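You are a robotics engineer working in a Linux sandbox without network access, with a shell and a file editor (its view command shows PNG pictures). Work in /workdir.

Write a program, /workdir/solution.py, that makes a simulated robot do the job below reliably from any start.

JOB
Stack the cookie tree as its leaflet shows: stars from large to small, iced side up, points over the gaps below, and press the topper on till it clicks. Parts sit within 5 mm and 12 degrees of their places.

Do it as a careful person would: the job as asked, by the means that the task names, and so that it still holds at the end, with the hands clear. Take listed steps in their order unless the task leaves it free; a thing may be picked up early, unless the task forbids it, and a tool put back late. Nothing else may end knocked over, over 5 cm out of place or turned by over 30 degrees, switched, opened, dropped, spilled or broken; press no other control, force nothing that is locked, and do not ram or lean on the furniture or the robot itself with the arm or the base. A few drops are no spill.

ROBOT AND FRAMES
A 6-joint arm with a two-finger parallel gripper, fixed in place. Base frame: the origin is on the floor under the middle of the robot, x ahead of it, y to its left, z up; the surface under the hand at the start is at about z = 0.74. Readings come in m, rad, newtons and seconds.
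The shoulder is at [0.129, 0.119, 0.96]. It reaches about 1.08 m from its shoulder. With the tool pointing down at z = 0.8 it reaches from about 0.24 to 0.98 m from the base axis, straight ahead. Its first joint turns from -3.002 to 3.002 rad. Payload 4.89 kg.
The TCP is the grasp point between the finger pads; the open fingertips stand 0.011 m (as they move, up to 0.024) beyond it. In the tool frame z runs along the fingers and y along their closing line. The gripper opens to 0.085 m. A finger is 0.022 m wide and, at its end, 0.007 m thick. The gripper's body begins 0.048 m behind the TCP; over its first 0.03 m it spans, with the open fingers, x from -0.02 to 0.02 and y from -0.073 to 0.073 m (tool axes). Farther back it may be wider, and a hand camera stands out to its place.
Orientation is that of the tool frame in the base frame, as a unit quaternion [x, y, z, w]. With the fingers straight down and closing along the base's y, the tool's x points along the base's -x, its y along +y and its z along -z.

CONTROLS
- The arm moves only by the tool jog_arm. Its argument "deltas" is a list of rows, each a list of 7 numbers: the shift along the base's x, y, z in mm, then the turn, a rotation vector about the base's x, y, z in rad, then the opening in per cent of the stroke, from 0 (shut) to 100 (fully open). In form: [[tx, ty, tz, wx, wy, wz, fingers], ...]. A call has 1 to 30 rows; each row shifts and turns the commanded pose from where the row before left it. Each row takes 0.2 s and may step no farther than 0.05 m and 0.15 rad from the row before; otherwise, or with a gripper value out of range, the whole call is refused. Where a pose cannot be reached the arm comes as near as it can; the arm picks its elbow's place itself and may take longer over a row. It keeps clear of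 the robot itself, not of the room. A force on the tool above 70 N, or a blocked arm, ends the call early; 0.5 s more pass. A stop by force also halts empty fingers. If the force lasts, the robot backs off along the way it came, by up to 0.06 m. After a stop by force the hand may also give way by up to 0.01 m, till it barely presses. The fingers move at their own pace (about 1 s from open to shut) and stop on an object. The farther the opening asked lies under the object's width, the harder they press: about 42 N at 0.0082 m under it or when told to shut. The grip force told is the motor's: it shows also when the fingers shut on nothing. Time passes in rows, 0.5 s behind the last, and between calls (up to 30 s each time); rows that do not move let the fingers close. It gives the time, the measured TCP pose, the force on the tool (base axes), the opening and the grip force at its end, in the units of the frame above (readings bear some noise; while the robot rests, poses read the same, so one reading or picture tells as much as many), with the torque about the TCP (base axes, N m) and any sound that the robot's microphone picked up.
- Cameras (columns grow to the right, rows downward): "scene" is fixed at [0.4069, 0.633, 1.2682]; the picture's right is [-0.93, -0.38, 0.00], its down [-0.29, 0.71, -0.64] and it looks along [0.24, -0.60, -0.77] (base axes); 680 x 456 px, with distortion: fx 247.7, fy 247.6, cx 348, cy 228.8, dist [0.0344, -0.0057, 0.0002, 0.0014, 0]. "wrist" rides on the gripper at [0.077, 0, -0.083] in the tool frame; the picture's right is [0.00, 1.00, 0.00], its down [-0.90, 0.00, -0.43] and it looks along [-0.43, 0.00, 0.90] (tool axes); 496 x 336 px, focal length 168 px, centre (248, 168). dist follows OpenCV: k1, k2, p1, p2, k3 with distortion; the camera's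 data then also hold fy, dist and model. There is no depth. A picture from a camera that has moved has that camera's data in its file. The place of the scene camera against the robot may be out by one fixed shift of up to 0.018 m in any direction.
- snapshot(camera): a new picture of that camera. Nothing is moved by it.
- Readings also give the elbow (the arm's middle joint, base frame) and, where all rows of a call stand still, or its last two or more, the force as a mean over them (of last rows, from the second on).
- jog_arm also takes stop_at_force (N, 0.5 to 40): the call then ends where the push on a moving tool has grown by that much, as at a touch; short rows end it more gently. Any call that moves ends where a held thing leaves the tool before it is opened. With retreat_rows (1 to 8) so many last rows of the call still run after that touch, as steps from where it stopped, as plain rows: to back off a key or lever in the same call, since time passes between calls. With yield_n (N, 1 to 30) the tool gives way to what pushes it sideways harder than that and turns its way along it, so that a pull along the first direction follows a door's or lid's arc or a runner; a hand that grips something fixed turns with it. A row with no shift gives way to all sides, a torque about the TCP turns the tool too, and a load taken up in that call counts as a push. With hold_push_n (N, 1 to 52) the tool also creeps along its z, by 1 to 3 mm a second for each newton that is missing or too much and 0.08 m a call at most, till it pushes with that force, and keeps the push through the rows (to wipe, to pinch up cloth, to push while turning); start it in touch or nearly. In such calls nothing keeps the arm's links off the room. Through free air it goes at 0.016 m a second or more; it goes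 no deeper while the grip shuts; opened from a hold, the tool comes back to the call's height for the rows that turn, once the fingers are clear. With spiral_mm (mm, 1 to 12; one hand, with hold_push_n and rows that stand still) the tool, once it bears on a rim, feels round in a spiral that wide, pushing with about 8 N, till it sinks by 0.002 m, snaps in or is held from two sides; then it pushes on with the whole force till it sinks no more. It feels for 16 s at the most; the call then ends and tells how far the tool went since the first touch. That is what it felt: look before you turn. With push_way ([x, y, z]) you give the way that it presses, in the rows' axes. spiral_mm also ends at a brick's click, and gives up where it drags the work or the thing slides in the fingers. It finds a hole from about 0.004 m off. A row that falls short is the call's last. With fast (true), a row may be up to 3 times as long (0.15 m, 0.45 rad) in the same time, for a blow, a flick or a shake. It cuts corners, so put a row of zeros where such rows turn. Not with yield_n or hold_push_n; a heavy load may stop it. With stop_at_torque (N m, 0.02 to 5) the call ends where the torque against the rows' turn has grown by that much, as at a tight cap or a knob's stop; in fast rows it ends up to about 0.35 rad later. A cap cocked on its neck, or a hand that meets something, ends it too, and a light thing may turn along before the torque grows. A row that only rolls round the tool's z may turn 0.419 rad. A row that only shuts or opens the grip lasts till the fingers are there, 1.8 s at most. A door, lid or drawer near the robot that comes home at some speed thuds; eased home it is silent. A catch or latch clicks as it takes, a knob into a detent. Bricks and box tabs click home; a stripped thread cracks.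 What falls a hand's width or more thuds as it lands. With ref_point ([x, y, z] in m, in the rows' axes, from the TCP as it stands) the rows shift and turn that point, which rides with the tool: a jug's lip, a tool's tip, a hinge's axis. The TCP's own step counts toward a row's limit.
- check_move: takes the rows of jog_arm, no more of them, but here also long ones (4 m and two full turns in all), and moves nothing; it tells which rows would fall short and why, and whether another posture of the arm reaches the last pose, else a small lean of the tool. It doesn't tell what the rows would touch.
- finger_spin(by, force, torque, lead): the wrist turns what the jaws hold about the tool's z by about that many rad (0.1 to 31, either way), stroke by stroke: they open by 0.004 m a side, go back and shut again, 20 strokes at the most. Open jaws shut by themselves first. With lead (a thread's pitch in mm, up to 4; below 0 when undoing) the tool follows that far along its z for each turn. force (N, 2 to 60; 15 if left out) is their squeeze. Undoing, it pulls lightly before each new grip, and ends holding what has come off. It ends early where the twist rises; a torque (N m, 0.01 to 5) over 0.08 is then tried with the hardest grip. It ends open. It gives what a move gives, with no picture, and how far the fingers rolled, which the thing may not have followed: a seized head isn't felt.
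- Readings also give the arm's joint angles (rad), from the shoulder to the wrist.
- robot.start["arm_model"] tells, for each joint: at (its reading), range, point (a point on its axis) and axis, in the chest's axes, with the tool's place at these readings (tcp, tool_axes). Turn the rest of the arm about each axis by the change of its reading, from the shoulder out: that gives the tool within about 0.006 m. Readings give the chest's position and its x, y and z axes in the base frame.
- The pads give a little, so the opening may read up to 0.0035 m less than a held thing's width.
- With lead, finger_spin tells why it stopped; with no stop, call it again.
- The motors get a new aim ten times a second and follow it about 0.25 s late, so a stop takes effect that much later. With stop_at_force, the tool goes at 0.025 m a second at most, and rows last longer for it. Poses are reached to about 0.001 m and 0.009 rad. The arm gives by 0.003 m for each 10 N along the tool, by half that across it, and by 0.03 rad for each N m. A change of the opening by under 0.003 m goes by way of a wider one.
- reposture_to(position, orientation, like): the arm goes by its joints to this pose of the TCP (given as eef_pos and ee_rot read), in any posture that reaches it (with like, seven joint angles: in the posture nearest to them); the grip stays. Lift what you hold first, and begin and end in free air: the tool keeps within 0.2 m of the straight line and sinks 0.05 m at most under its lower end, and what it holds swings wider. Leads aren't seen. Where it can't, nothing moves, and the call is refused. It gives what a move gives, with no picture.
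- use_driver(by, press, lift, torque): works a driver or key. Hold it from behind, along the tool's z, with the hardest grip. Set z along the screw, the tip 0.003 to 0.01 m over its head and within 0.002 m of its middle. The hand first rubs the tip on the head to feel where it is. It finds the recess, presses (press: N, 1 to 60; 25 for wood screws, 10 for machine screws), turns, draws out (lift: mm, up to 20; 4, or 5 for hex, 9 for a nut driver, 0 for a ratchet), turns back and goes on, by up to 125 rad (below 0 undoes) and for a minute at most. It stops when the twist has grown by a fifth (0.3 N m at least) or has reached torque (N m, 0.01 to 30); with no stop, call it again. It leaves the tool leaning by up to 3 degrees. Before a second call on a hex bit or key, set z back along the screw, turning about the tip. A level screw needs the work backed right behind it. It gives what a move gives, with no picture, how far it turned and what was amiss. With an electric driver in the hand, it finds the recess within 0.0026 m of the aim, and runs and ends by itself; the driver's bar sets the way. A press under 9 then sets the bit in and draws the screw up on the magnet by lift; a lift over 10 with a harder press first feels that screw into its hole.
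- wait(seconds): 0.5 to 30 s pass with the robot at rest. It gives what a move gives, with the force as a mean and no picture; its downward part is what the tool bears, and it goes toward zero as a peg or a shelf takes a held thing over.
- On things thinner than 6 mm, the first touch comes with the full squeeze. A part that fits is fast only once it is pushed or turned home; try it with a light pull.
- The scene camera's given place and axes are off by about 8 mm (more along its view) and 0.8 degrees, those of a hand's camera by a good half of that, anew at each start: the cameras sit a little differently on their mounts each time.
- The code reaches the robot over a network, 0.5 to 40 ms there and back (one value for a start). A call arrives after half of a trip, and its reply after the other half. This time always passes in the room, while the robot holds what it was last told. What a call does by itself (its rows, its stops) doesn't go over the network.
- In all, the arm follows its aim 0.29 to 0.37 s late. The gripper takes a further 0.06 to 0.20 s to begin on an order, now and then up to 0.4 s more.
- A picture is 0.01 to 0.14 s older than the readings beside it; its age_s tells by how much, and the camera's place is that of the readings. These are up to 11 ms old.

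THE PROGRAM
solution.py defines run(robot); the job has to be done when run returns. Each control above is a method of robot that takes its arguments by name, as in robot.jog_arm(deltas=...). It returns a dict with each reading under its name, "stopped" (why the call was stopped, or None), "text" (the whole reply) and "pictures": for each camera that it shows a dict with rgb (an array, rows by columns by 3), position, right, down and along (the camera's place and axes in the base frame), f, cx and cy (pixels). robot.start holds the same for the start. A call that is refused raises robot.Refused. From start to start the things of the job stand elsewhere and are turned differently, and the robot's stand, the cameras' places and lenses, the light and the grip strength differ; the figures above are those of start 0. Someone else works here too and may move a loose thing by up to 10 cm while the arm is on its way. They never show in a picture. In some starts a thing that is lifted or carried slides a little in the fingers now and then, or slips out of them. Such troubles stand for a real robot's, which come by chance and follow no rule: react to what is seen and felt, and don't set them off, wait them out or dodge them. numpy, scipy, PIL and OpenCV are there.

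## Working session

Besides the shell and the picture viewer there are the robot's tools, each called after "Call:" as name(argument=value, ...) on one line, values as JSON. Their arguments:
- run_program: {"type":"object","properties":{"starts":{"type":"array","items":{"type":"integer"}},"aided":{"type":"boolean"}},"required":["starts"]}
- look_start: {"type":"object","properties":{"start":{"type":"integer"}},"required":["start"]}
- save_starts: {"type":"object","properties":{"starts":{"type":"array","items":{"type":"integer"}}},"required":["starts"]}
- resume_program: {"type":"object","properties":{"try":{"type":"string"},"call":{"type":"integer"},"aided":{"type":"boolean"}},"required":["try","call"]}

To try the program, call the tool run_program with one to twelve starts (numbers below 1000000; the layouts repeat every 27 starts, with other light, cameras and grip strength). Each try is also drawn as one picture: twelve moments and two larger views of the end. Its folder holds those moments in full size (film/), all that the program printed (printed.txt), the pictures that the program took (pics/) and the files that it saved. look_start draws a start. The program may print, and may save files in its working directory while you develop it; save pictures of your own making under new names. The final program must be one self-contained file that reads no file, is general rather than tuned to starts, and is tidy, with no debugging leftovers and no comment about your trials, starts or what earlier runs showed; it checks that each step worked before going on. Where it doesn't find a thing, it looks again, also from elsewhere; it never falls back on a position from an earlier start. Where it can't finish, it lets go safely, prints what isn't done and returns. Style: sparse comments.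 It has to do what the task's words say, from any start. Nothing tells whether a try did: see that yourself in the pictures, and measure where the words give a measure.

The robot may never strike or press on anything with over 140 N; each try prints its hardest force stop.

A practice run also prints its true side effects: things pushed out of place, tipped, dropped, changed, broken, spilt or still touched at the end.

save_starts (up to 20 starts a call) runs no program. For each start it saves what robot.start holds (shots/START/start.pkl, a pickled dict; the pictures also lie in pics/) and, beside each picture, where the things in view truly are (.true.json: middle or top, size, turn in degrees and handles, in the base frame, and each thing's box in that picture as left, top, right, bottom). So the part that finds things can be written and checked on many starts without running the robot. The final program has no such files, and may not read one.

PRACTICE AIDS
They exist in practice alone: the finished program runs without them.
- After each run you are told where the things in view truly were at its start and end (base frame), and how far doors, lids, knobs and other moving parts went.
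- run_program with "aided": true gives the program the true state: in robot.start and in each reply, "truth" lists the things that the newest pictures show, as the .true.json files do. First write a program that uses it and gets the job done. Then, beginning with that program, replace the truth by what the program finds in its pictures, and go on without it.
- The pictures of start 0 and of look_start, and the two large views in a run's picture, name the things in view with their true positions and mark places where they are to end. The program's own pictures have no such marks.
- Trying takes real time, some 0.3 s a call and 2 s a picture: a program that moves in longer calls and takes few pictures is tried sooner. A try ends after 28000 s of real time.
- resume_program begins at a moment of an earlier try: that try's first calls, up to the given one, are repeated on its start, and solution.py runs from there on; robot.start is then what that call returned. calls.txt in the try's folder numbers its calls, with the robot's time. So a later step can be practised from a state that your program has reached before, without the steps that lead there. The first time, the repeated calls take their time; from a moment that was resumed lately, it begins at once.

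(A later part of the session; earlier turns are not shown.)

View /workdir/pics/s6.png

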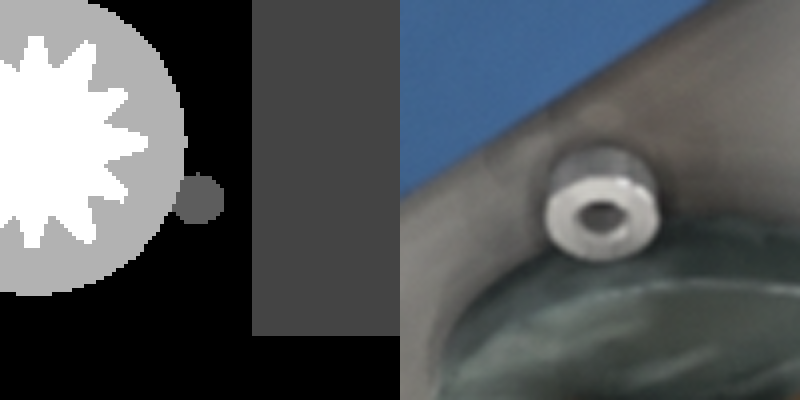

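```bash
cd /workdir; cat src/d_view.py src/e_fit.py src/f_find.py
```

```text
# ---------------------------------------------------------------- pictures

MOUNT = pose((0.077, 0, -0.083), spin("ZX", [90, -25.5]))


def sample(image, pixels):
    flat = pixels.reshape(-1, 2)
    padded = np.vstack([flat, np.zeros((-len(flat) % 1024, 2))]).astype(np.float32)
    values = cv2.remap(image, padded.reshape(-1, 1024, 2), None, cv2.INTER_LINEAR)
    return values.reshape(-1, *image.shape[2:])[:len(flat)].reshape(pixels.shape[:-1] + image.shape[2:])


def warmth(rgb):
    return (rgb[..., 0] - rgb[..., 2]) / (rgb.sum(-1) + 0.1)


class Eye:
    """What all pictures share: colour balance, how keen edges look, and the camera's seat on its mount."""

    def __init__(self, picture, tool):
        self.offset = (tool @ MOUNT)[:3, 3] - picture["position"]
        rgb = picture["rgb"].reshape(-1, 3) / 255.0
        rgb = rgb[(rgb.min(1) > 0.2) & (rgb.max(1) < 0.9)]
        self.gain = 1 / np.median(rgb / rgb.mean(1, keepdims=True), axis=0)
        self.seat, self.keen = np.eye(4), 1.0


class View:
    def __init__(self, eye, picture, opening, load=None):
        self.eye, self.load = eye, load
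        axes = np.c_[picture["right"], picture["down"], picture["along"]]
        self.told = pose(picture["position"] + eye.offset, Rotation.from_matrix(axes).as_matrix())
        self.focal, self.centre = picture["f"], np.array([picture["cx"], picture["cy"]]) - 0.5
        self.rgb = (picture["rgb"] * eye.gain / 255).astype(np.float32)
        self.clear = np.ones(self.rgb.shape[:2], np.float32)
        for box in hand_boxes(opening)[:7]:
            self.hide(carry(self.told @ inverse(MOUNT), corners(box)))
        self.clear[:2] = self.clear[-2:] = self.clear[:, :2] = self.clear[:, -2:] = 0

    @property
    def camera(self):
        return self.told @ self.eye.seat

    def project(self, points):
        local = (points - self.camera[:3, 3]) @ self.camera[:3, :3]
        return self.focal * local[..., :2] / np.maximum(local[..., 2:], 0.004) + self.centre

    def hide(self, points):
        hull = cv2.convexHull(np.rint(self.project(points)).astype(np.int32))
        cv2.fillConvexPoly(self.clear, hull, 0)
        cv2.polylines(self.clear, [hull], True, 0, 7)

    def without(self, things):
        """This view with what these things and the held part cover left out."""
        view = copy.copy(self)
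        view.clear = self.clear.copy()
        for thing in filter(None, [self.load, *things]):
            for piece, _ in thing.shape.pieces:
                view.hide(carry(thing.frame, piece))
        return view

    def sharpness(self, points):
        """Pixels per millimetre on a level surface at these points; 0 where they don't show."""
        sight = self.camera[:3, 3] - points
        distance = np.linalg.norm(sight, axis=-1)
        shown = (sample(self.clear, self.project(points)) > 0.99) & (sight @ self.camera[:3, 2] < 0)
        return shown * np.sqrt(np.maximum(sight[..., 2], 0) / distance) * self.focal / distance / 1000


def chart(views, height, area=GRID[..., 0] > 0):
    """A map of the table at this height, from the sharpest views with the least glare."""
    left, top, width, depth = cv2.boundingRect(cv2.dilate(area.astype(np.uint8), np.ones((41, 41))))
    window = np.s_[top:top + depth, left:left + width]
    points = np.dstack([GRID, np.broadcast_to(height, area.shape)])[window].astype(np.float32)
    total, (weights, sharpest) = np.zeros((*area.shape, 3)), np.zeros((2, *area.shape))
    for view in views:
        rgb, sharpness = sample(view.rgb, view.project(points)), view.sharpness(points)
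        glare = cv2.blur(rgb.min(2), (25, 25))
        weight = (sharpness / np.maximum(glare, 0.45)) ** 6
        weight *= cv2.erode(cv2.blur((sharpness > 0).astype(np.float32), (9, 9)), disc(0.006))
        total[window] += weight[..., None] * rgb
        weights[window] += weight
        sharpest[window] = np.maximum(sharpest[window], sharpness * (weight > 0))
    return (total / (weights[..., None] + 1e-20)).astype(np.float32), sharpest


def best_views(views, points, count):
    rated = sorted(((view.sharpness(np.atleast_2d(points)).mean(), k) for k, view in enumerate(views)), reverse=True)
    return [views[k] for sharpness, k in rated[:count] if sharpness > 0.4 * rated[0][0]]


# ---------------------------------------------------------------- fitting shapes to pictures

EDGE_KINDS = ["warm", "icing", "hole", "any"]
FREE = np.array([0.02, 0.02, 0.02, 0.5, 0.5, 0.5])
LOOSE = np.array([0.01, 0.01, 0.004, 0.2, 0.2, 0.3])
ON_ROD = np.array([0.001, 0.001, 0.004, 0.03, 0.03, 0.3])
TURNING = np.array([0.0007, 0.0007, 0.001, 0.01, 0.01, 0.1])
SINKING = np.array([0.0003, 0.0003, 0.004, 0.01, 0.01, 0.02])
HINGED = np.array([0.0003, 0.0003, 0.004, 0.01, 0.15, 0.02])
FLAT = np.array([0.02, 0.02, 1e-5, 1e-4, 1e-4, 0.5])


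def outward(pixels):
    step = np.roll(pixels, -1, axis=0) - pixels
    sense = np.sign((pixels[:, 0] * step[:, 1] - pixels[:, 1] * step[:, 0]).sum())
    return sense * unit(step[:, ::-1] * [1, -1]), np.linalg.norm(step, axis=1)


def edges_of(thing, view):
    """Points (in the thing's frame) where edges should show, their normals and kinds."""
    loops, hulls = [], []
    for piece, kind in thing.shape.pieces:
        pixels = view.project(carry(thing.frame, piece))
        order = cv2.convexHull(pixels.astype(np.float32), returnPoints=False)[:, 0]
        loops.append((piece[order], pixels[order], kind))
    eye_level = (inverse(thing.frame) @ view.camera)[2, 3]
    loops += [(loop, view.project(carry(thing.frame, loop)), kind)
              for loop, kind in thing.shape.lines if (eye_level - loop[0, 2]) * np.sign(loop[0, 2] - 0.005) > 0.01]
    found = []
    for number, (loop, pixels, kind) in enumerate(loops):
        normals, lengths = outward(pixels)
        is_hull = number < len(thing.shape.pieces)
        if is_hull:
            hulls.append((normals, (normals * pixels).sum(1)))
        ends = np.cumsum(lengths)
        spacing = max(2.0, ends[-1] / 250)
        along = np.arange(spacing / 2, ends[-1], spacing)
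        side = np.searchsorted(ends, along)
        share = ((ends[side] - along) / lengths[side])[:, None]
        points = share * loop[side] + (1 - share) * loop[(side + 1) % len(loop)]
        found.append(np.c_[points, normals[side], np.tile([EDGE_KINDS.index(kind), is_hull], (len(side), 1))])
    found = np.vstack(found)
    pixels = view.project(carry(thing.frame, found[:, :3]))
    shown = sample(view.clear, pixels) > 0.99
    for normals, limits in hulls:
        shown &= (found[:, 6] == 0) | (((pixels + 1.5 * found[:, 3:5]) @ normals.T > limits).any(1))
    return found[shown, :3], found[shown, 3:5], found[shown, 5].astype(int)


def seek(view, pixels, normals, kinds, reach):
    """How far along its normal each edge really lies, and how plain it is."""
    pitch = max(0.5, reach / 8)
    steps = pitch * np.arange(-round(reach / pitch) - 3, round(reach / pitch) + 4)
    rgb = sample(view.rgb, pixels[:, None] + steps[:, None] * normals[:, None])
    light, warm, pale = rgb.mean(2), warmth(rgb), rgb[..., 2]
    local = light[:, 3:-1] + light[:, 1:-3] + 0.2
    responses = np.stack([
        (warm[:, 1:-3] - warm[:, 3:-1]) / 0.08,
        (pale[:, 2:-2] - np.maximum(pale[:, :-4], pale[:, 4:])) / local / 0.04,
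        (light[:, 3:-1] - light[:, 1:-3]) / local / 0.1,
        np.linalg.norm(rgb[:, 3:-1] - rgb[:, 1:-3], axis=2) / local / 0.12])
    rows, steps = np.arange(len(pixels)), steps[2:-2]
    response = responses[kinds, rows]
    before, here, after = response[:, :-2], response[:, 1:-1], response[:, 2:]
    merit = np.sqrt(np.maximum(here, 0)) * np.exp(-0.5 * (steps[1:-1] / reach) ** 2)
    merit *= (here >= before) & (here >= after)
    best = merit.argmax(1)
    before, here, after = before[rows, best], here[rows, best], after[rows, best]
    peak = np.clip(0.5 * (before - after) / np.minimum(before - 2 * here + after, -1e-6), -0.5, 0.5)
    return steps[1:-1][best] + pitch * peak, np.clip(here, 0, 1) * (merit[rows, best] > 0)


def equations(thing, views, reach):
    """Normal equations for a twist of the thing and of the camera's seat, and the match per view."""
    matrix, vector, matches = np.zeros((12, 12)), np.zeros(12), []
    for view in views:
        points, normals, kinds = edges_of(thing, view)
        if len(points) < 8:
            continue
        relative = inverse(view.camera) @ thing.frame
        local = carry(relative, points)
        scale = view.focal / 1000 / max(np.median(local[:, 2]), 0.03)
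        span = max(1.5, reach * scale)
        miss, plain = seek(view, view.project(carry(thing.frame, points)), normals, kinds, span)
        slope = np.c_[normals, -(normals * local[:, :2]).sum(1) / local[:, 2]] * view.focal / local[:, 2:]
        own = slope @ relative[:3, :3]
        rows = np.c_[own, np.cross(points, own), -slope, -np.cross(local, slope)]
        weight = plain / (1 + (miss / (0.35 * span)) ** 2) ** 1.5
        matrix += rows.T @ (rows * weight[:, None])
        vector += rows.T @ (miss * weight)
        matches.append((len(points), (plain * np.exp(-(miss / max(0.8, 0.6 * scale)) ** 2)).mean() / view.eye.keen))
    return matrix, vector, np.reshape(matches, (-1, 2))


def difference(a, b):
    step = inverse(a) @ b
    return np.r_[step[:3, 3], Rotation.from_matrix(step[:3, :3]).as_rotvec()]


def fit(thing, views, slack=FREE, reaches=(4, 3, 2, 2, 1, 1), pivot=np.eye(4)):
    """The thing moved to where the views show it.

    Slack tells how freely it moves along and about the pivot's axes. Each round looks for
    the edges within its reach, in millimetres.
    """
    axes = pivot[:3, :3]
    basis = np.block([[axes, np.cross(pivot[:3, 3], axes.T).T], [np.zeros((3, 3)), axes]])
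    moved = Thing(thing.shape, thing.frame)
    for reach in reaches:
        matrix, vector, matches = equations(moved, views, reach)
        pull = difference(moved.frame @ pivot, thing.frame @ pivot) / slack ** 2
        step = np.linalg.solve(basis.T @ matrix[:6, :6] @ basis + np.diag(slack ** -2.0), vector[:6] @ basis + pull)
        moved.frame = moved.frame @ pivot @ twist(step) @ inverse(pivot)
    moved.match = (matches[:, 0] @ matches[:, 1]) / max(matches[:, 0].sum(), 1)
    return moved


def calibrate(eye, sightings, reaches):
    """Find the camera's seat from (thing, views, slack); the things are moved along."""
    firsts = [thing.frame for thing, _, _ in sightings]
    spread = np.array([0.004] * 3 + [0.008] * 3)
    for reach in reaches:
        matrix, vector = np.diag(spread ** -2.0), difference(eye.seat, np.eye(4)) / spread ** 2
        parts = []
        for (thing, views, slack), first in zip(sightings, firsts):
            full, right, _ = equations(thing, views, reach)
            own = np.linalg.inv(full[:6, :6] + np.diag(slack ** -2.0))
            pull = right[:6] + difference(thing.frame, first) / slack ** 2
            matrix += full[6:, 6:] - full[6:, :6] @ own @ full[:6, 6:]
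            vector += right[6:] - full[6:, :6] @ own @ pull
            parts.append((own @ pull, own @ full[:6, 6:]))
        step = np.linalg.solve(matrix, vector)
        eye.seat = eye.seat @ twist(step)
        for (thing, _, _), (alone, coupling) in zip(sightings, parts):
            thing.frame = thing.frame @ twist(alone - coupling @ step)


# ---------------------------------------------------------------- finding things

YELLOW = 0.63


def peaks(score, least, spacing, most):
    score = score.copy()
    for _ in range(most):
        cell = np.unravel_index(score.argmax(), score.shape)
        if score[cell] < least:
            break
        yield cell
        cv2.circle(score, (int(cell[1]), int(cell[0])), int(spacing / CELL), float("-inf"), -1)


def band_mean(image, inner, outer):
    reach = int(outer / CELL) + 1
    radius = np.hypot(*np.ogrid[-reach:reach + 1, -reach:reach + 1]) * CELL
    kernel = np.clip(np.minimum(radius - inner, outer - radius) / CELL + 0.5, 0, 1)
    return cv2.filter2D(image.astype(np.float32), -1, kernel / kernel.sum())


def hue(rgb):
    """Among warm colours: 0 for red, 1 for yellow."""
    return (rgb[..., 1] - rgb[..., 2]) / np.maximum(rgb[..., 0] - rgb[..., 2], 0.01)


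def opened(mask, kernel):
    return cv2.morphologyEx(mask.astype(np.uint8), cv2.MORPH_OPEN, kernel)


def fit_around(stand, views):
    """The best fit from here and from all round, since the base's lower edge looks like its upper one."""
    guesses = [stand] + [Thing(stand.shape, shifted(stand.frame, 0.01 * level(way))) for way in range(0, 360, 60)]
    return ranked(fit(guess, views, FLAT, (6, 4, 3, 2, 1, 1)) for guess in guesses)[0]


def find_stand(views, shape):
    """The stand is a green disc with a rod."""
    rgb, sharpest = chart(views, TABLE + BASE_THICK)
    green = (rgb[..., 1] - np.maximum(rgb[..., 0], rgb[..., 2] - 0.01)) / (rgb.sum(2) + 0.1)
    green = np.clip(green / 0.012, 0, 1) * (sharpest > 0.15)
    score = band_mean(green, 0, BASE_RADIUS) - 0.5 * band_mean(green, BASE_RADIUS + 0.01, BASE_RADIUS + 0.03)
    fits = [fit_around(fit(Thing(shape, pose((*GRID[cell], TABLE))), views, FLAT, (16, 12, 8)), views)
            for cell in peaks(score, 0.3, 0.1, 3)]
    return next((stand for stand in ranked(fits) if stand.match > 0.2), None)


def find_surface(views):
    """Height map of the table with its blue boards."""
    rgb, sharpest = chart(views, TABLE + BOARD_THICK)
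    blue = (warmth(rgb) < -0.1) & (sharpest > 0.15)
    if blue.any():
        blue &= rgb[..., 2] - rgb[..., 0] > 0.5 * np.median((rgb[..., 2] - rgb[..., 0])[blue])
    surface = np.full(blue.shape, TABLE, np.float32)
    for contour in cv2.findContours(opened(blue, disc(0.012)), cv2.RETR_EXTERNAL, cv2.CHAIN_APPROX_NONE)[0]:
        if cv2.contourArea(contour) * CELL ** 2 > 0.02:
            box = cv2.boxPoints(cv2.minAreaRect(contour))
            paint(surface, GRID[0, 0] + CELL * box[:, ::-1], TABLE + BOARD_THICK)
    return surface


def find_leaflet(views, stand):
    """Height map of the leaflet, which leans back from a long pale edge behind the stand."""
    rgb, sharpest = chart(views, TABLE)
    light = np.log(rgb.min(2) + 0.02)
    ahead, aside = (GRID - stand.frame[:2, 3]).transpose(2, 0, 1)
    plain = cv2.erode(((np.abs(warmth(rgb)) < 0.1) & (sharpest > 0.1)).astype(np.uint8), disc(0.006))
    step = np.clip(np.roll(light, -2, axis=0) - np.roll(light, 2, axis=0), -0.1, 0.25) * plain
    behind_stand = (ahead > 0.09) & (ahead < 0.48) & (np.abs(aside) < 0.2)
    half = int(LEAFLET_WIDTH / 2 / CELL)
    edges = []
    for rise in range(-16, 17):
        kernel = cv2.line(np.zeros((33, 2 * half + 1), np.float32), (0, 16 - rise), (2 * half, 16 + rise), 1)
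        score = cv2.filter2D(step, -1, kernel / kernel.sum()) * behind_stand
        edges += [(score[cell], rise / half, *GRID[cell]) for cell in peaks(score, 0.06, 0.1, 1)]
    if not edges:
        return np.full(light.shape, TABLE, np.float32)
    _, slope, x, y = max(edges)
    depth = GRID[..., 0] - x - slope * (GRID[..., 1] - y)
    inside = (depth > -0.003) & (np.abs(GRID[..., 1] - y) < LEAFLET_WIDTH / 2 + 0.015)
    return (TABLE + inside * np.clip(1.5 * depth, 0.008, 0.28)).astype(np.float32)


def leanings(frame, height, angle):
    """The frame raised a little and tipped about its middle in six directions."""
    middle = pose(height / 2 * UP)
    tips = [twist(np.r_[0.002 * UP, np.radians(angle) * level(heading)]) for heading in range(0, 360, 60)]
    return [frame @ middle @ tip @ inverse(middle) for tip in tips]


def best_fit(guesses, views, keep=3):
    """Try all guesses briefly, and the best of them in full."""
    rough = ranked(fit(guess, views, LOOSE, (7, 5, 3)) for guess in guesses)
    return ranked(fit(thing, views, LOOSE) for thing in rough[:keep])[0]


def best_size(star, views):
    """Go through the next sizes for as long as they match better."""
    first = STARS.index(star.shape)
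    for shapes in (STARS[first + 1:], STARS[:first][::-1]):
        for shape in shapes:
            other = fit(Thing(shape, star.frame), views, LOOSE)
            if other.match <= star.match:
                break
            star = other
    return star


def bare_dough(shape, z):
    return circle(max(0.009, 0.3 * shape.radius), z)


def icing(star, views):
    """How plainly the star's top shows its white line, and its dots: below 0 if not, 0 if it is not seen closely."""
    radius, outline = star.shape.radius, star.shape.lines[0][0]
    marks = [np.vstack([share * outline + (1 - share) * np.roll(outline, 1, axis=0) for share in (0.2, 0.5, 0.8)]),
             circle(np.clip(0.0183, 0.61 * radius, 0.75 * radius), STAR_THICK, 6),
             bare_dough(star.shape, STAR_THICK)]
    score = np.zeros(2)
    for view in views:
        sight = view.camera[:3, 3] - star.middle
        weight = max(unit(sight) @ star.frame[:3, 2] - 0.2, 0) * max(0.24 - np.linalg.norm(sight), 0)
        on_line, on_dots, on_dough = (colours_at(carry(star.frame, points), [view]) for points in marks)
        if weight and min(len(on_line), len(on_dots), len(on_dough)) > 1:
            white = 0.7 * np.median(warmth(on_dough)) - np.median(warmth(on_line))
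            red = 0.88 * np.median(on_dough @ [0, 1, -1]) - np.median(on_dots @ [0, 1, -1])
            score += weight * len(on_dots) * np.array([white, red])
    return score


def size_and_side(star, views):
    """Both are told by the icing; a star that shows none keeps the size that it was taken for."""
    plain = []
    for side in (star, star.flipped()):
        side = fit(side, views, LOOSE)
        sized = best_size(side, views)
        score = icing(sized, views).min()
        if score > 0:
            return sized
        plain.append((score, side))
    return max(plain, key=lambda pair: pair[0])[1]


def star_template(shape, yaw):
    mask = np.zeros((4 * 71, 4 * 71), np.uint8)
    for piece, _ in shape.pieces:
        cells = 4 * (piece @ spin("z", yaw).T)[:, 1::-1] / CELL + 141.5
        cv2.fillConvexPoly(mask, cv2.convexHull(np.rint(cells).astype(np.int32)), 1)
    inside = cv2.resize(mask.astype(np.float32), (71, 71), interpolation=cv2.INTER_AREA)
    around = cv2.dilate(inside, disc(0.012)) - cv2.dilate(inside, disc(0.002))
    return inside / inside.sum() - around / around.sum()


STAR_TEMPLATES = [[(yaw, star_template(shape, yaw)) for yaw in range(0, 60, 6)] for shape in STARS]


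def star_guesses(rgb, surface, cell):
    brown = np.clip(warmth(rgb) / 0.05 - 1, 0, 1).astype(np.float32)
    patch = cv2.getRectSubPix(brown, (101, 101), (float(cell[1]), float(cell[0])))
    rated = []
    for shape, templates in zip(STARS, STAR_TEMPLATES):
        scores = np.array([cv2.matchTemplate(patch, template, cv2.TM_CCORR) for _, template in templates])
        turn, row, column = np.unravel_index(scores.argmax(), scores.shape)
        spot = GRID[cell] + CELL * np.array([row - 15, column - 15])
        frame = pose((*spot, surface[cell_of(spot)]), spin("z", templates[turn][0]))
        rated.append((scores.max(), Thing(shape, frame)))
    return [thing for score, thing in sorted(rated, key=lambda pair: -pair[0])[:2] if score > 0.4]


def topper_guesses(spot):
    upright = [pose(spot, spin("z", yaw)) for yaw in range(0, 180, 30)]
    lying = [pose(spot + height * UP, spin("ZYZ", [yaw, lean, roll])) @ pose(-0.019 * UP)
             for yaw in range(0, 360, 20) for height, lean, roll in ((0.0097, 101, 0), (0.0133, 80, 90))]
    return [Thing(TOPPER, frame) for frame in upright + lying]


def rim_guesses(spot):
    frames = [pose(spot + RING_RADIUS * UP, spin("ZY", [heading, 90])) for heading in range(0, 180, 30)]
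    return [Thing(RING, frame @ pose(-RING_THICK / 2 * UP)) for frame in frames]


def settle_on(guesses, views):
    """The best fit near these guesses, also leaning as on the edge of a board."""
    thing = best_fit(guesses, views)
    if thing.match < (0.75 if thing.shape is RING else 0.6) and thing.shape is not TOPPER:
        leaning = [Thing(guess.shape, frame) for guess in guesses for frame in
                   leanings(guess.frame, guess.shape.height, 30 if guess.shape is RING else 9)]
        thing = best_fit([thing] + leaning, views)
    return thing


def colours_at(points, views):
    """The colour of each of these points, as a median over the views that show it."""
    pixels = [view.project(points) for view in views]
    rgb = np.array([sample(view.rgb, where) for view, where in zip(views, pixels)])
    hidden = np.array([sample(view.clear, where) < 0.99 for view, where in zip(views, pixels)])
    median = np.ma.median(np.ma.array(rgb, mask=hidden[..., None].repeat(3, 2)), axis=0)
    return median.filled(0)[~hidden.all(0)]


def is_white(ring, views):
    """Whether the upper side of a ring is colourless, and lighter than the ground or its hole."""
    ground = colours_at(ring.middle + circle(0.021, -0.006, 12), views).min(1)
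    top = colours_at(carry(ring.frame, circle(0.0085, RING_THICK, 12)), views)
    hole = colours_at(carry(ring.frame, circle(0.0015, RING_THICK - 0.002, 4)), views)
    on_rim = lean_of(ring.frame) > 60
    if on_rim:
        tread = carry(ring.frame, circle(RING_RADIUS, RING_THICK / 2, 48))
        top = colours_at(tread[tread[:, 2].argsort()[-8:]], views)
    if len(top) < 3 or len(hole) < 1 or len(ground) < 3 + 3 * on_rim or np.mean(np.abs(warmth(top)) < 0.07) < 0.7:
        return False
    light = np.percentile(top.mean(1), 30)
    if on_rim:
        return light > 1.1 * np.percentile(ground, 85) and ring.match > 0.5
    return (light > 1.1 * np.median(ground) and light + ring.match > 1) or light > max(0.55, 1.5 * hole.mean())


def ring_shows(seat, views):
    """Whether the place of a ring on the rod is colourless, and lighter than what it would lie on."""
    top = colours_at(carry(seat, circle(0.0085, RING_THICK)), views)
    below = colours_at(carry(seat, circle(0.02, 0)), views)
    return (min(len(top), len(below)) > 4 and np.mean(np.abs(warmth(top)) < 0.07) > 0.6
            and np.median(top[:, 2]) > 1.4 * np.median(below[:, 2]))


def is_real(thing, views, strictness=0.0):
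    """Whether a fitted shape has enough of its edges, and the right colour all over."""
    shape = thing.shape
    if not views or thing.match < {"star": 0.25, "ring": 0.42, "topper": 0.33}[shape.kind] + strictness:
        return False
    if shape is RING:
        return is_white(thing, views)
    inner = bare_dough(shape, STAR_THICK * (1 + thing.frame[2, 2]) / 2)
    if shape is TOPPER:
        inner = np.vstack([0.55 * piece + 0.45 * piece.mean(0) for piece, _ in shape.pieces])
    rgb = colours_at(carry(thing.frame, inner), views)
    if len(rgb) < 10 or np.mean(warmth(rgb) > 0.07) < 0.85:
        return False
    return (np.median(hue(rgb)) > YELLOW) == (shape is TOPPER)


def find_parts(views, surface, area, known):
    """Stars, rings and the topper that lie on this surface in this area, other than the known things."""
    smooth = cv2.GaussianBlur(surface, (0, 0), 4)
    rgb, sharpest = chart(views, smooth + STAR_THICK, area)
    area = (area & (sharpest > 0.25)).astype(np.uint8)
    found = []

    def consider(guesses):
        nearest = best_views(views, guesses[0].middle, 4) if guesses else []
        if nearest:
            thing = settle_on(guesses, nearest)
            if thing.shape in STARS:
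                thing = best_size(thing, nearest)
                if icing(thing, nearest)[0] < 0:
                    return
            if is_real(thing, nearest) and all(
                    np.linalg.norm(thing.middle - other.middle) > 0.015 for other in known + found):
                found.append(thing)
                paint(area, thing.points, 0)

    for thing in known:
        if thing.middle[2] > surface[cell_of(thing.middle)]:
            paint(area, thing.points, 0)
    warm, yellow = warmth(rgb) > 0.1, hue(rgb) > YELLOW
    for cell in peaks(band_mean(warm * ~yellow * area, 0.005, 0.015), 0.5, 0.02, 40):
        if area[cell]:
            consider(star_guesses(rgb, smooth, cell))
    pale = rgb.min(2)
    rim = band_mean(pale, 0.006, 0.011)
    score = (2 * rim - band_mean(pale, -1, 0.004) - band_mean(pale, 0.014, 0.019)) / (rim + 0.1)
    white = (np.abs(band_mean(warmth(rgb), 0.006, 0.011)) < 0.08) & (rim > 0.3)
    for cell in peaks(score * area * white, 0.15, 0.018, 16):
        consider([Thing(RING, pose((*GRID[cell], smooth[cell])))])
    if sum(thing.shape is RING for thing in known + found) < len(STARS):
        rgb = chart(views, smooth + 0.022, area)[0]
        white = np.abs(band_mean(warmth(rgb), -1, 0.006)) < 0.08
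        score = (band_mean(rgb.min(2), -1, 0.006) - band_mean(rgb.min(2), 0.02, 0.026)) / (rim + 0.1)
        for cell in peaks(score * area * white, 0.2, 0.025, 5):
            consider(rim_guesses(np.append(GRID[cell], smooth[cell])))
    if not any(thing.shape is TOPPER for thing in known):
        blobs = cv2.morphologyEx((yellow & warm).astype(np.uint8), cv2.MORPH_CLOSE, disc(0.004))
        count, labels, sizes, _ = cv2.connectedComponentsWithStats(blobs)
        for k in range(1, count):
            blob = (labels == k) & (area > 0)
            if blob.sum() * CELL ** 2 > 0.0002 and sizes[k, 2:4].max() * CELL < 0.1:
                spot = GRID[blob].mean(0)
                consider(topper_guesses(np.append(spot, smooth[cell_of(spot)])))
    return found


def unexplained(view, shape, known):
    """A picture that is 1 where the shape's colour shows, -1 where it doesn't and 0 on known things."""
    rgb = cv2.GaussianBlur(view.rgb, (0, 0), 0.7)
    coloured = np.clip(warmth(rgb) / 0.03 - 3, -1, 1)
    coloured[(hue(rgb) > YELLOW) != (shape is TOPPER)] = -1
    coloured = cv2.morphologyEx(coloured, cv2.MORPH_CLOSE, np.ones((3, 3)))
    return cv2.GaussianBlur(coloured * view.without(known).clear, (0, 0), 1)


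def find_tumbled(shape, views, area, known):
    """A star or the topper in any pose: first where its colour is left over, then how it fills that place."""
    pictures = [unexplained(view, shape, known) for view in views]

    def filled(points):
        return sum(sample(picture, view.project(points)) for picture, view in zip(pictures, views))

    places = []
    for height in np.arange(TABLE + 0.008, TABLE + ROD_TOP, 0.01):
        score = np.zeros(area[::3, ::3].shape, np.float32)
        spots = GRID[::3, ::3][area[::3, ::3]]
        score[area[::3, ::3]] = np.maximum(filled(np.c_[spots, np.full(len(spots), height)]), 0) ** 2
        score = cv2.GaussianBlur(score, (0, 0), 1.5)
        cell = np.unravel_index(score.argmax(), score.shape)
        places.append((score[cell], *GRID[::3, ::3][cell], height))
    place = np.array(max(places)[1:])

    centre = shape.height / 2 * UP
    inner = np.vstack([0.85 * piece[::len(piece) // 16 + 1] + 0.15 * piece.mean(0) for piece, _ in shape.pieces]) - centre
    random = np.random.default_rng(0)
    turns = Rotation.from_quat(random.normal(size=(4000, 4))).as_matrix()
    middles = place + random.normal(0, 0.25 * shape.radius, (4000, 3))
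    for spread in (0.25, 0.18, 0.12, 0.08, 0.05, 0.03, 0.02):
        points = inner @ turns.transpose(0, 2, 1) + middles[:, None]
        score = filled(points).mean(1) - 100 * np.maximum(TABLE - points[..., 2].min(1), 0)
        best = np.argsort(-score)[:50]
        guesses = [Thing(shape, pose(middles[k] - turns[k] @ centre, turns[k])) for k in best[::5]]
        turns = Rotation.from_rotvec(random.normal(0, spread, (2000, 3))).as_matrix() @ turns[best].repeat(40, 0)
        middles = middles[best].repeat(40, 0) + random.normal(0, 0.6 * spread * shape.radius, (2000, 3))
    return guesses
```

```bash
cd /workdir; cat src/g_plan.py
```

```text
# ---------------------------------------------------------------- grips

class Grip:
    """A tool pose in a part's frame; a firm grip holds the part well enough to mount it."""

    def __init__(self, contact, heading, tilt, width, cost, firm=True, face=np.eye(4)):
        axes = aim(heading, tilt)
        side = np.copysign(1, tilt)
        overlap = np.interp(abs(tilt), [0, 20, 30], [PAD, 0.005, 0.003])
        edge = np.array([side * PAD, 0, fingertip(width - 0.003)])
        self.tool = face @ pose(contact - side * overlap * level(heading) - axes @ edge, axes)
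        self.pivot = pose(contact + 0.005 * UP, spin("z", heading))
        self.width, self.cost, self.firm = width, cost + abs(tilt - 22) / 40, firm
        self.heading, self.face = yaw_of(face @ self.pivot), face
        self.low, self.style = contact[2], (tilt, width, contact[2])


HOVER, NARROW = 0.045, 0.006
TILTS = (0, 20, 27, 34, 43)
LIFTS = ((0.001, 0), (0.003, 1), (0.005, 2.5))


def ring_grips():
    """Across its middle; the last ones are for a ring that stands on its rim."""
    headings = range(0, 360, 15)
    flat = [Grip(low * UP, heading, tilt, 2 * RING_RADIUS, cost)
            for heading in headings for tilt in TILTS for low, cost in LIFTS]
    on_rim = [Grip(-0.002 * UP - 0.002 * level(heading) * np.sign(tilt), heading, tilt, 2 * RING_RADIUS, 5, False)
              for heading in headings for tilt in (45, -45, -60)]
    return flat + on_rim


def star_grips(radius):
    """On two points, opposite or nearer together; those from the plain side are for turning it over."""
    grips = []
    for half, extra in ((90, 0), (60, 0.4), (30, 0.7)):
        back, side, _ = spin("z", half) @ [radius, STAR_TIP * (half < 90), 0]
        for heading, tilt, (low, cost) in itertools.product(range(half, half + 360, 60), TILTS, LIFTS):
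            if 2 * side < STROKE - 0.008:
                place = (low * UP - back * level(heading), heading, tilt, 2 * side)
                grips.append(Grip(*place, cost + extra))
                grips.append(Grip(*place, cost + 1 - extra + 5 * (tilt < 40), False, flip(STAR_THICK)))
    return grips


def topper_grips():
    """On the faces of its plate; the others are for standing it up or bringing it nearer."""
    grips = [Grip((SOCKET_HEIGHT + 0.002) * UP, heading, tilt, PLATE_THICK, abs(tilt) / 12)
             for heading in (90, 270) for tilt in (0, 12, -12, 25)]
    grips += [Grip(0.001 * UP, heading + turn, tilt, 2 * SOCKET_RADIUS, 2, False)
              for heading in (90, 270) for turn in (-15, 0, 15) for tilt in (40, -52, -60)]
    aside, rise, _ = PLATE_RADIUS * level(18)
    points = (TOPPER_HEIGHT - PLATE_RADIUS + rise) * UP
    for side in (0, 180):
        grips += [Grip(points - 0.007 * UP, side, tilt, 2 * aside, 2, False) for tilt in (0, 25)]
        lying = pose(points, spin("ZY", [side, 101])) @ pose(-0.0067 * UP)
        ways = ((0, 27, 2.3), (0, 36, 2), (180, -46, 2), (0, 0, 6), (180, 0, 6), (180, 20, 6))
        for (heading, tilt, cost), (low, extra) in itertools.product(ways, LIFTS):
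            contact = (low + 0.0005) * UP + 0.003 * level(heading) * np.sign(tilt)
            grips.append(Grip(contact, heading, tilt, 2 * aside, cost + extra, False, lying))
    return grips


GRIPS = {RING: ring_grips(), TOPPER: topper_grips(), **{star: star_grips(star.radius) for star in STARS}}


def awkwardness(tools):
    """How far tool poses are from facing away from the robot."""
    return np.array([abs(tool_angles(tool)[0] - bearing(tool[:3, 3])) / 70 for tool in tools])


def other_side(tool):
    """A heading for a second view, turned from this tool's towards the easy side."""
    heading = tool_angles(tool)[0]
    return heading - np.copysign(48, heading - bearing(tool[:3, 3]))


Pick = namedtuple("Pick", "cost part grip tool opening direct")


def pick_options(space, part, failed):
    """Each Pick that the hand can make, best first; those like the failed tool poses come last."""
    picks = []
    grips = GRIPS[part.shape]
    for width in {grip.width for grip in grips}:
        left = [grip for grip in grips if grip.width == width]
        for room, margin, cost in ((0.014, 0.004, 0), (0.007, 0.002, 1.5)):
            opening = min(width + room, STROKE)
            tools = np.array([part.frame @ grip.tool for grip in left]).reshape(-1, 4, 4)
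            free = tools[:, 2, 2] < -0.45
            for rise, span in ((0, opening), (0, width - 0.003), (0.015, opening)):
                free[free] = space.free(pose(rise * UP) @ tools[free], span, margin=margin)
            free[free] = space.free(pose(HOVER * UP) @ tools[free], opening, margin=0.004, gap=0.002)
            for grip, tool in zip(itertools.compress(left, free), tools[free]):
                repeats = sum(apart(tool, other) < 0.02 and np.linalg.norm(tool - other) < 0.6 for other in failed)
                total = cost + grip.cost + awkwardness([tool])[0] + 1.5 * repeats
                picks.append(Pick(total, part, grip, tool, opening, False))
            left = list(itertools.compress(left, ~free))
    return sorted(picks, key=lambda pick: pick.cost)


def push_options(space, others, part):
    """Tool poses between which the fingers slide a part to a place with more room, best first."""
    slides = []
    for way, length in itertools.product(range(0, 360, 15), (0.04, 0.08)):
        frames = np.array([shifted(part.frame, share * length * level(way)) for share in (0.2, 0.4, 0.7, 1)])
        if others.above(frames, part.shape.points, 0, -0.004).all():
            picks = pick_options(others, Thing(part.shape, frames[-1]), [])
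            room = np.linalg.norm((frames[-1, :3, 3] - others.rod[0])[:2])
            slides.append((picks[0].cost + 5 / len(picks) + 10 * length if picks else 30 - room, way, length))
    tips = np.vstack([corners(box) for box in hand_boxes(NARROW)[:4]])
    tips = tips[tips[:, 2] == tips[:, 2].max()]
    stances = sorted(itertools.product(range(0, 360, 15), (0, 25, 40, -25)), key=lambda s: abs(wrap(s[0], 90)))
    for _, way, length in sorted(slides):
        ahead = level(way)
        starts = np.array([pose(part.middle, aim(way + turn, tilt)) for turn, tilt in stances])
        for start in starts:
            leading = tips @ start[:3, :3].T
            behind = ((part.points - part.middle) @ ahead).min() - np.ptp(leading @ ahead) / 2 - 0.006
            start[:3, 3] += behind * ahead - leading.mean(0)
            start[2, 3] = part.points[:, 2].min() + 0.003 - leading[:, 2].min()
        for share in np.linspace(0, 1, 6):
            starts = starts[space.free(pose(share * HOVER * UP) @ starts, NARROW)]
            starts = starts[others.free(pose(share * length * ahead) @ starts, NARROW)]
        if len(starts):
            yield starts[0], shifted(starts[0], length * ahead)


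def mount_pose(space, seats, grip):
    """The seat, of those given, at which this grip best slides the part down the rod."""
    tools = np.array([seat @ grip.tool for seat in seats])
    drop = space.rod[-1, 2] + HOVER - seats[0][2, 3]
    for k in np.argsort(awkwardness(tools)):
        way = np.array([shifted(tools[k], rise * UP) for rise in np.linspace(0, drop, 12)])
        if all(space.free(way, gap, threaded=True).all() for gap in (grip.width - 0.003, grip.width + 0.012)):
            return seats[k]
    return None
```

```bash
cd /workdir; sed -n 1,330p src/h_job.py
```

```text
# ---------------------------------------------------------------- the table

class Bench:
    """Keeps track of what is where, by looking with the wrist camera."""

    def __init__(self, robot):
        self.robot, self.arm = robot, Arm(robot)
        self.eye = Eye(robot.start["pictures"]["wrist"], self.arm.tool)
        self.surface = np.full(GRID.shape[:2], TABLE, np.float32)
        self.ground = self.surface + 0.05
        self.leaflet = self.area = self.stand = self.held = None
        self.parts, self.tree, self.sightings = [], [], []

    @property
    def wanted(self):
        return ORDER[len(self.tree)]

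    def space(self, apart_from=None):
        return Space(self.ground, [part for part in self.parts + self.tree if part is not apart_from], self.stand)

    def go(self, *goals, opening=None):
        """Go to the first of these poses to which there is a free way."""
        arm, space = self.arm, self.space()
        opening = arm.opening if opening is None else opening
        if opening < arm.opening:
            arm.grip(opening)
        arm.target = pose(arm.tool[:3, 3], arm.target[:3, :3])
        for goal in goals:
            way = space.route(arm.target, goal, arm.width, self.held)
            if way:
                arm.follow(way + [goal])
                if opening > arm.opening:
                    arm.grip(opening)
                return
        raise NoWay("there is no free way for the hand")

    def look(self):
        picture = self.robot.snapshot(camera="wrist")["pictures"]["wrist"]
        load = self.held and Thing(self.held.shape, self.arm.tool @ self.held.frame)
        return View(self.eye, picture, self.arm.width, load)

    def look_at(self, point, heading, tilt):
        """A picture from about this side with the fingertips over the point, in a list."""
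        changes = itertools.product(range(-60, 61, 20), (-15, 0, 15, 30), (0, 0.03, 0.06, 0.1), (0, 0.04, 0.1))
        changes = sorted(changes, key=lambda c: abs(c[0]) + abs(c[1]) + 700 * c[2] + 900 * c[3])
        goals = np.array([pose(point - back * level(heading + turn) + rise * UP, aim(heading + turn, tilt + lean))
                          for turn, lean, back, rise in changes])
        free = self.space().free(goals, self.arm.width if self.held else STROKE, self.held, 0.006, 0.006)
        try:
            self.go(*goals[free][:4], opening=None if self.held else STROKE)
        except NoWay:
            return []
        return [self.look()]

    def look_over(self, part, heading):
        return self.look_at(np.append(part.middle[:2], part.points[:, 2].max() + 0.05), heading, 15)

    def uncovered(self, views, height=TABLE):
        """The views without the rod and the tree, as far as it stands over this height."""
        over = [part for part in self.tree if part.middle[2] > height]
        return [view.without([self.stand, *over]) for view in views]

    def move_stand(self, frame):
        shift = frame[:3, 3] - (self.stand.frame[:3, 3] if self.stand else 0)
        self.stand = Thing(STAND, pose(frame[:3, 3]))
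        for part in self.tree:
            part.frame = shifted(part.frame, shift)

    def find_stand(self):
        for x, y, heading in ((0.55, 0.15, 0), (0.5, -0.15, 0), (0.45, 0.4, 0), (0.7, 0.15, 30)):
            self.go(pose((x, y, 1.1), aim(heading, 0)), opening=None if self.held else STROKE)
            stand = find_stand([self.look().without([])], self.bare_stand())
            if stand:
                return self.move_stand(stand.frame)
        raise GiveUp("the stand was not found")

    def bare_stand(self):
        return stand_shape(sum(part.shape.height for part in self.tree))

    def fit_stand(self, views):
        return fit_around(Thing(self.bare_stand(), self.stand.frame), [view.without(self.tree[1::2]) for view in views])

    def confirm_stand(self, views):
        stand = self.fit_stand(views)
        if stand.match < 0.42:
            raise Setback("the stand is not where it was")
        self.move_stand(stand.frame)

    def calibrate_on_stand(self, views):
        top = self.stand.frame[:3, 3] + (ROD_TOP + 0.04) * UP
        for turn, tilt in ((-60, 25), (0, 35), (0, 0), (60, 20)):
            views += self.look_at(top - 0.02 * level(bearing(top) + turn), bearing(top) + turn, tilt)
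        self.stand = fit_around(self.stand, views)
        calibrate(self.eye, [(self.stand, views, FLAT)], np.repeat((12, 8, 5, 3, 2, 1), 4))
        edges, matches = equations(self.stand, views, 1)[2].T
        if matches[edges > 100].min(initial=1) < 0.2:
            self.eye.seat = np.eye(4)
            raise Setback("the stand was moved")
        self.eye.keen = np.clip(matches[-4:].mean() / 0.58, 0.55, 1)

    def survey(self, shift=(0, 0), views=()):
        """Look over the whole table and list the loose parts anew."""
        views = list(views)
        for ahead, aside, heading in ((-0.15, 0.36, 0), (0.11, 0.32, 35), (0.1, 0.08, 0), (0.11, -0.3, -30),
                                      (-0.15, -0.38, -20), (-0.17, -0.14, 0), (-0.17, 0.12, 0)):
            views += self.look_at(self.stand.frame[:3, 3] + [ahead + shift[0], aside + shift[1], 0.25], heading, 0)
        if not self.sightings:
            self.calibrate_on_stand(views)
            self.map_table(self.uncovered(views))
        clear, before = self.uncovered(views), self.parts
        self.parts = find_parts(clear, self.surface, self.area & ~around(self.stand.middle, 0.02), self.tree)
        if not self.sightings:
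            self.sightings = [(copy.copy(self.stand), views, FLAT)]
            self.sightings += [self.sighting(part, best_views(clear, part.middle, 6)) for part in self.parts]
            calibrate(self.eye, self.sightings, np.repeat((2, 1), 4))
            self.move_stand(self.sightings[0][0].frame)
        self.find_fallen(views, self.sort_out(before))
        self.sort_out(before)
        self.mark_clutter(clear)

    def sighting(self, part, views):
        """The part, laid level if it lies flat on the table, with these views and its slack in them."""
        spot = np.append(part.frame[:2, 3], self.surface[cell_of(part.middle)])
        if lean_of(part.frame) < 3 and abs(part.frame[2, 3] - spot[2]) < 0.0035:
            level_part = Thing(part.shape, pose(spot, spin("z", yaw_of(part.frame))))
            return fit(level_part, views, FLAT, (3, 2, 1)), views, FLAT
        return copy.copy(part), views, FREE

    def sort_out(self, before):
        """Keep no more parts of a shape than there can be; tells which shapes are missing."""
        def trust(part):
            return part.match + 0.3 * any(old.shape is part.shape and apart(old.frame, part.frame) < 0.01 for old in before)

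        missing = ORDER[len(self.tree) + bool(self.held):]
        parts, self.parts = sorted(self.parts, key=trust, reverse=True), []
        for part in parts:
            if part.shape in missing:
                missing.remove(part.shape)
                self.parts.append(part)
        return missing

    def find_fallen(self, views, missing):
        """Look for the next part in odd places and poses, unless it was plainly seen."""
        shape = self.wanted
        if shape is RING and RING in missing:
            stars = [part for part in self.tree[-1:] + self.parts if part.shape in STARS]
            supports = [(self.stand, TABLE + BASE_THICK)] + [(star, star.points[:, 2].max()) for star in stars]
            for support, top in supports:
                found = find_parts(self.uncovered(views, top), np.full_like(self.surface, top),
                                   around(support.middle, support.shape.radius + 0.005), self.parts + self.tree)
                self.parts += [part for part in found if part.shape is RING]
        elif not (shape is RING or self.held or any(p.shape is shape and p.match > 0.42 for p in self.parts)):
            known = [self.stand] + self.tree + [part for part in self.parts if part.shape is not shape]
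            guesses = find_tumbled(shape, views, self.area, known)
            nearest = best_views(self.uncovered(views, guesses[0].points[:, 2].min()), guesses[0].points, 5)
            part = settle_on(guesses, nearest)
            if is_real(part, nearest):
                self.parts.append(part)

    def map_table(self, views):
        self.surface = find_surface(views)
        self.leaflet = find_leaflet(views, self.stand)
        ahead, aside = (GRID - self.stand.frame[:2, 3]).transpose(2, 0, 1)
        self.area = (self.leaflet <= TABLE) & (GRID[..., 0] > 0.26) & (ahead < 0.45) & (np.abs(aside) < 0.62)

    def mark_clutter(self, views):
        """Whatever else is coloured counts as an obstacle, and so do the outskirts of the table."""
        rgb, _ = chart(views, TABLE + 0.006, self.area)
        known = Space(self.surface, self.parts, self.stand).under(GRID, 0.016) > TABLE
        clutter = opened((np.abs(warmth(rgb)) > 0.13) & self.area & ~known, np.ones((2, 2), np.uint8))
        outskirts = np.clip(1.2 * (np.abs(GRID[..., 1] - self.stand.frame[1, 3]) - 0.58), 0, 0.25)
        layers = [self.surface, self.leaflet, TABLE + 0.018 * clutter, TABLE + outskirts]
        self.ground = np.max(layers, axis=0).astype(np.float32)

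    def confirm(self, part, views):
        """Refine a part from close by and look for newcomers around it; tells if it is still there."""
        clear = self.uncovered(views, part.points[:, 2].min())
        guesses = [part]
        if part.shape is TOPPER:
            guesses += topper_guesses(np.append(part.middle[:2], part.points[:, 2].min()))
        seen = settle_on(guesses, clear)
        if seen.shape in STARS:
            seen = size_and_side(seen, clear)
        there = is_real(seen, clear, 0.05)
        if there:
            seen, _, slack = self.sighting(seen, clear)
            if len(views) > 1 and len(self.sightings) < 24 and seen.match > 0.55:
                self.sightings.append((seen, clear, slack))
                calibrate(self.eye, self.sightings, (1, 1))
            part.shape, part.frame, part.match = seen.shape, seen.frame, seen.match
        else:
            self.parts.remove(part)
        near = self.area & around(part.middle, 0.11 if there else 0.2)
        for new in find_parts(self.uncovered(views), self.surface, near, self.parts + self.tree):
            self.parts = [old for old in self.parts if old.shape is RING or old.shape is not new.shape or old is part]
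            self.parts.append(new)
        return there


# ---------------------------------------------------------------- the job

GIVE = 1.2


def name_of(shape):
    return f"{2000 * shape.radius:.0f} mm star" if shape in STARS else shape.kind


class Builder(Bench):
    def __init__(self, robot):
        super().__init__(robot)
        self.grip = self.way_out = None
        self.failed_picks, self.tries, self.misses, self.surplus = [], 0, 0, 0
        self.lost, self.shaken = True, False
        self.turn = 90.0

    def seats(self, shape):
        """The frames in which the next part may sit on the tree."""
        height = BASE_THICK + sum(part.shape.height for part in self.tree)
        if shape is RING:
            yaws = range(0, 360, 15)
        elif shape is TOPPER:
            yaws = self.turn + np.array([-90, 90])
        else:
            yaws = self.turn + 30 * STARS.index(shape) + np.arange(0, 360, 60)
        return [pose(self.stand.frame[:3, 3] + height * UP, spin("z", yaw)) for yaw in yaws]

    def plan(self, part):
        """The best Pick for a part; a direct one can take it onto the rod."""
        space, seats, mounts = self.space(part), self.seats(part.shape), {}
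        picks = pick_options(space, part, self.failed_picks)
        if part.shape is RING and lean_of(part.frame) > 60:
            other = part.flipped()
            others = pick_options(space, other, self.failed_picks)
            if others and (not picks or others[0].cost < picks[0].cost):
                part.frame, picks = other.frame, [pick._replace(part=part) for pick in others]

        def mountable(grip):
            key = grip if part.shape is TOPPER else grip.style
            if key not in mounts:
                mounts[key] = mount_pose(space, seats, grip) is not None
            return mounts[key]

        direct = (pick._replace(direct=True) for pick in picks if pick.grip.firm and mountable(pick.grip))
        others = (pick._replace(cost=pick.cost + 10) for pick in picks)
        return next((pick for options in (direct, others) for pick in itertools.islice(options, 6)
                     if space.route(self.arm.target, shifted(pick.tool, HOVER * UP), pick.opening)), None)

    def choose(self, shape):
        """The best Pick for a part of this shape; if there is none, look closer, then all over again."""
        def candidates():
            return [part for part in self.parts if part.shape is shape]

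        def picks():
            return sorted(filter(None, map(self.plan, candidates())),
                          key=lambda pick: (apart(pick.part.frame, self.stand.frame) > BASE_RADIUS, pick.cost))

        for shift in (None, (0, 0), (-0.06, 0.06), (0.04, -0.08)):
            if shift:
                self.survey(shift)
            if found := picks():
                return found[0]
            for part in candidates():
                views = [view for turn in (-40, 40) for view in self.look_over(part, bearing(part.middle) + turn)]
                if self.confirm(part, views) and (found := picks()):
                    return found[0]
            for part in candidates():
                self.push_clear(part)
        raise GiveUp(f"no {name_of(shape)} was found within reach")

    def push_clear(self, part):
        """Slide a part that is hemmed in out of its place, if need be with other loose parts ahead of it."""
        arm = self.arm
        pushes = (push for others in (self.space(part), Space(self.ground, self.tree, self.stand))
                  for push in push_options(self.space(), others, part))
        for start, end in itertools.islice(pushes, 6):
            with contextlib.suppress(NoWay):
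                self.go(shifted(start, HOVER * UP), opening=NARROW)
                self.way_out, self.lost = arm.target, True
                if not arm.lower(HOVER, 0.008, 6):
                    arm.send(line(start, end, 0.005), stop_at_force=6)
                    self.way_out = shifted(arm.target, HOVER * UP + 0.01 * unit((start - end)[:3, 3]))
                raise Setback(f"the {name_of(part.shape)} had to be pushed clear")

    def fetch(self, shape):
        """Pick up a part of this shape; tells if the grip will do for the rod."""
        pick = self.choose(shape)
        part = pick.part
        views = self.look_over(part, other_side(pick.tool))
        try:
            for _ in range(4):
                hover = shifted(pick.tool, HOVER * UP)
                roomy = self.space().free(hover, STROKE, None, 0.004, 0.002)[0]
                self.go(hover, opening=STROKE if roomy else pick.opening)
                views.append(self.look())
                if not self.confirm(part, views[-3:]) or part.shape is not shape:
                    raise Setback(f"the {name_of(shape)} is not where it was")
                better = self.plan(part)
                if better is None:
                    raise Setback(f"there is no room to grip the {name_of(shape)}")
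                step, pick = difference(pick.tool, better.tool), better
                if np.linalg.norm(step[:3]) < 0.008 and np.linalg.norm(step[3:]) < 0.3:
                    break
            self.go(shifted(pick.tool, HOVER * UP), opening=pick.opening)
            self.take(pick)
        except Setback:
            self.failed_picks.append(pick.tool)
            raise
        self.parts.remove(part)
        self.back_out()
        return pick.direct

    def take(self, pick):
        """Go straight down and close the fingers on the part."""
        arm, grip, shape = self.arm, pick.grip, pick.part.shape
        self.way_out = arm.target
        stopped = arm.lower(arm.target[2, 3] - pick.tool[2, 3] - 0.004, 0.01, 6)
        if not stopped:
            arm.settle(shifted(pick.tool, 0.004 * UP))
            stopped = arm.lower(0.004, 0.002, 6)
        if stopped and arm.tool[2, 3] > pick.tool[2, 3] + 0.002:
            raise Setback("the fingers met something on the way down")
        arm.grip(grip.width - 0.009)
        if not -0.0045 < arm.width - grip.width < 0.003:
            arm.grip(max(arm.width + 0.005, pick.opening))
            raise Setback(f"the fingers missed the {name_of(shape)}")
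        self.held, self.grip = Thing(shape, inverse(grip.tool)), grip
        self.held.frame[[0, 2], 3] = (inverse(arm.tool) @ pick.part.frame)[[0, 2], 3]
```

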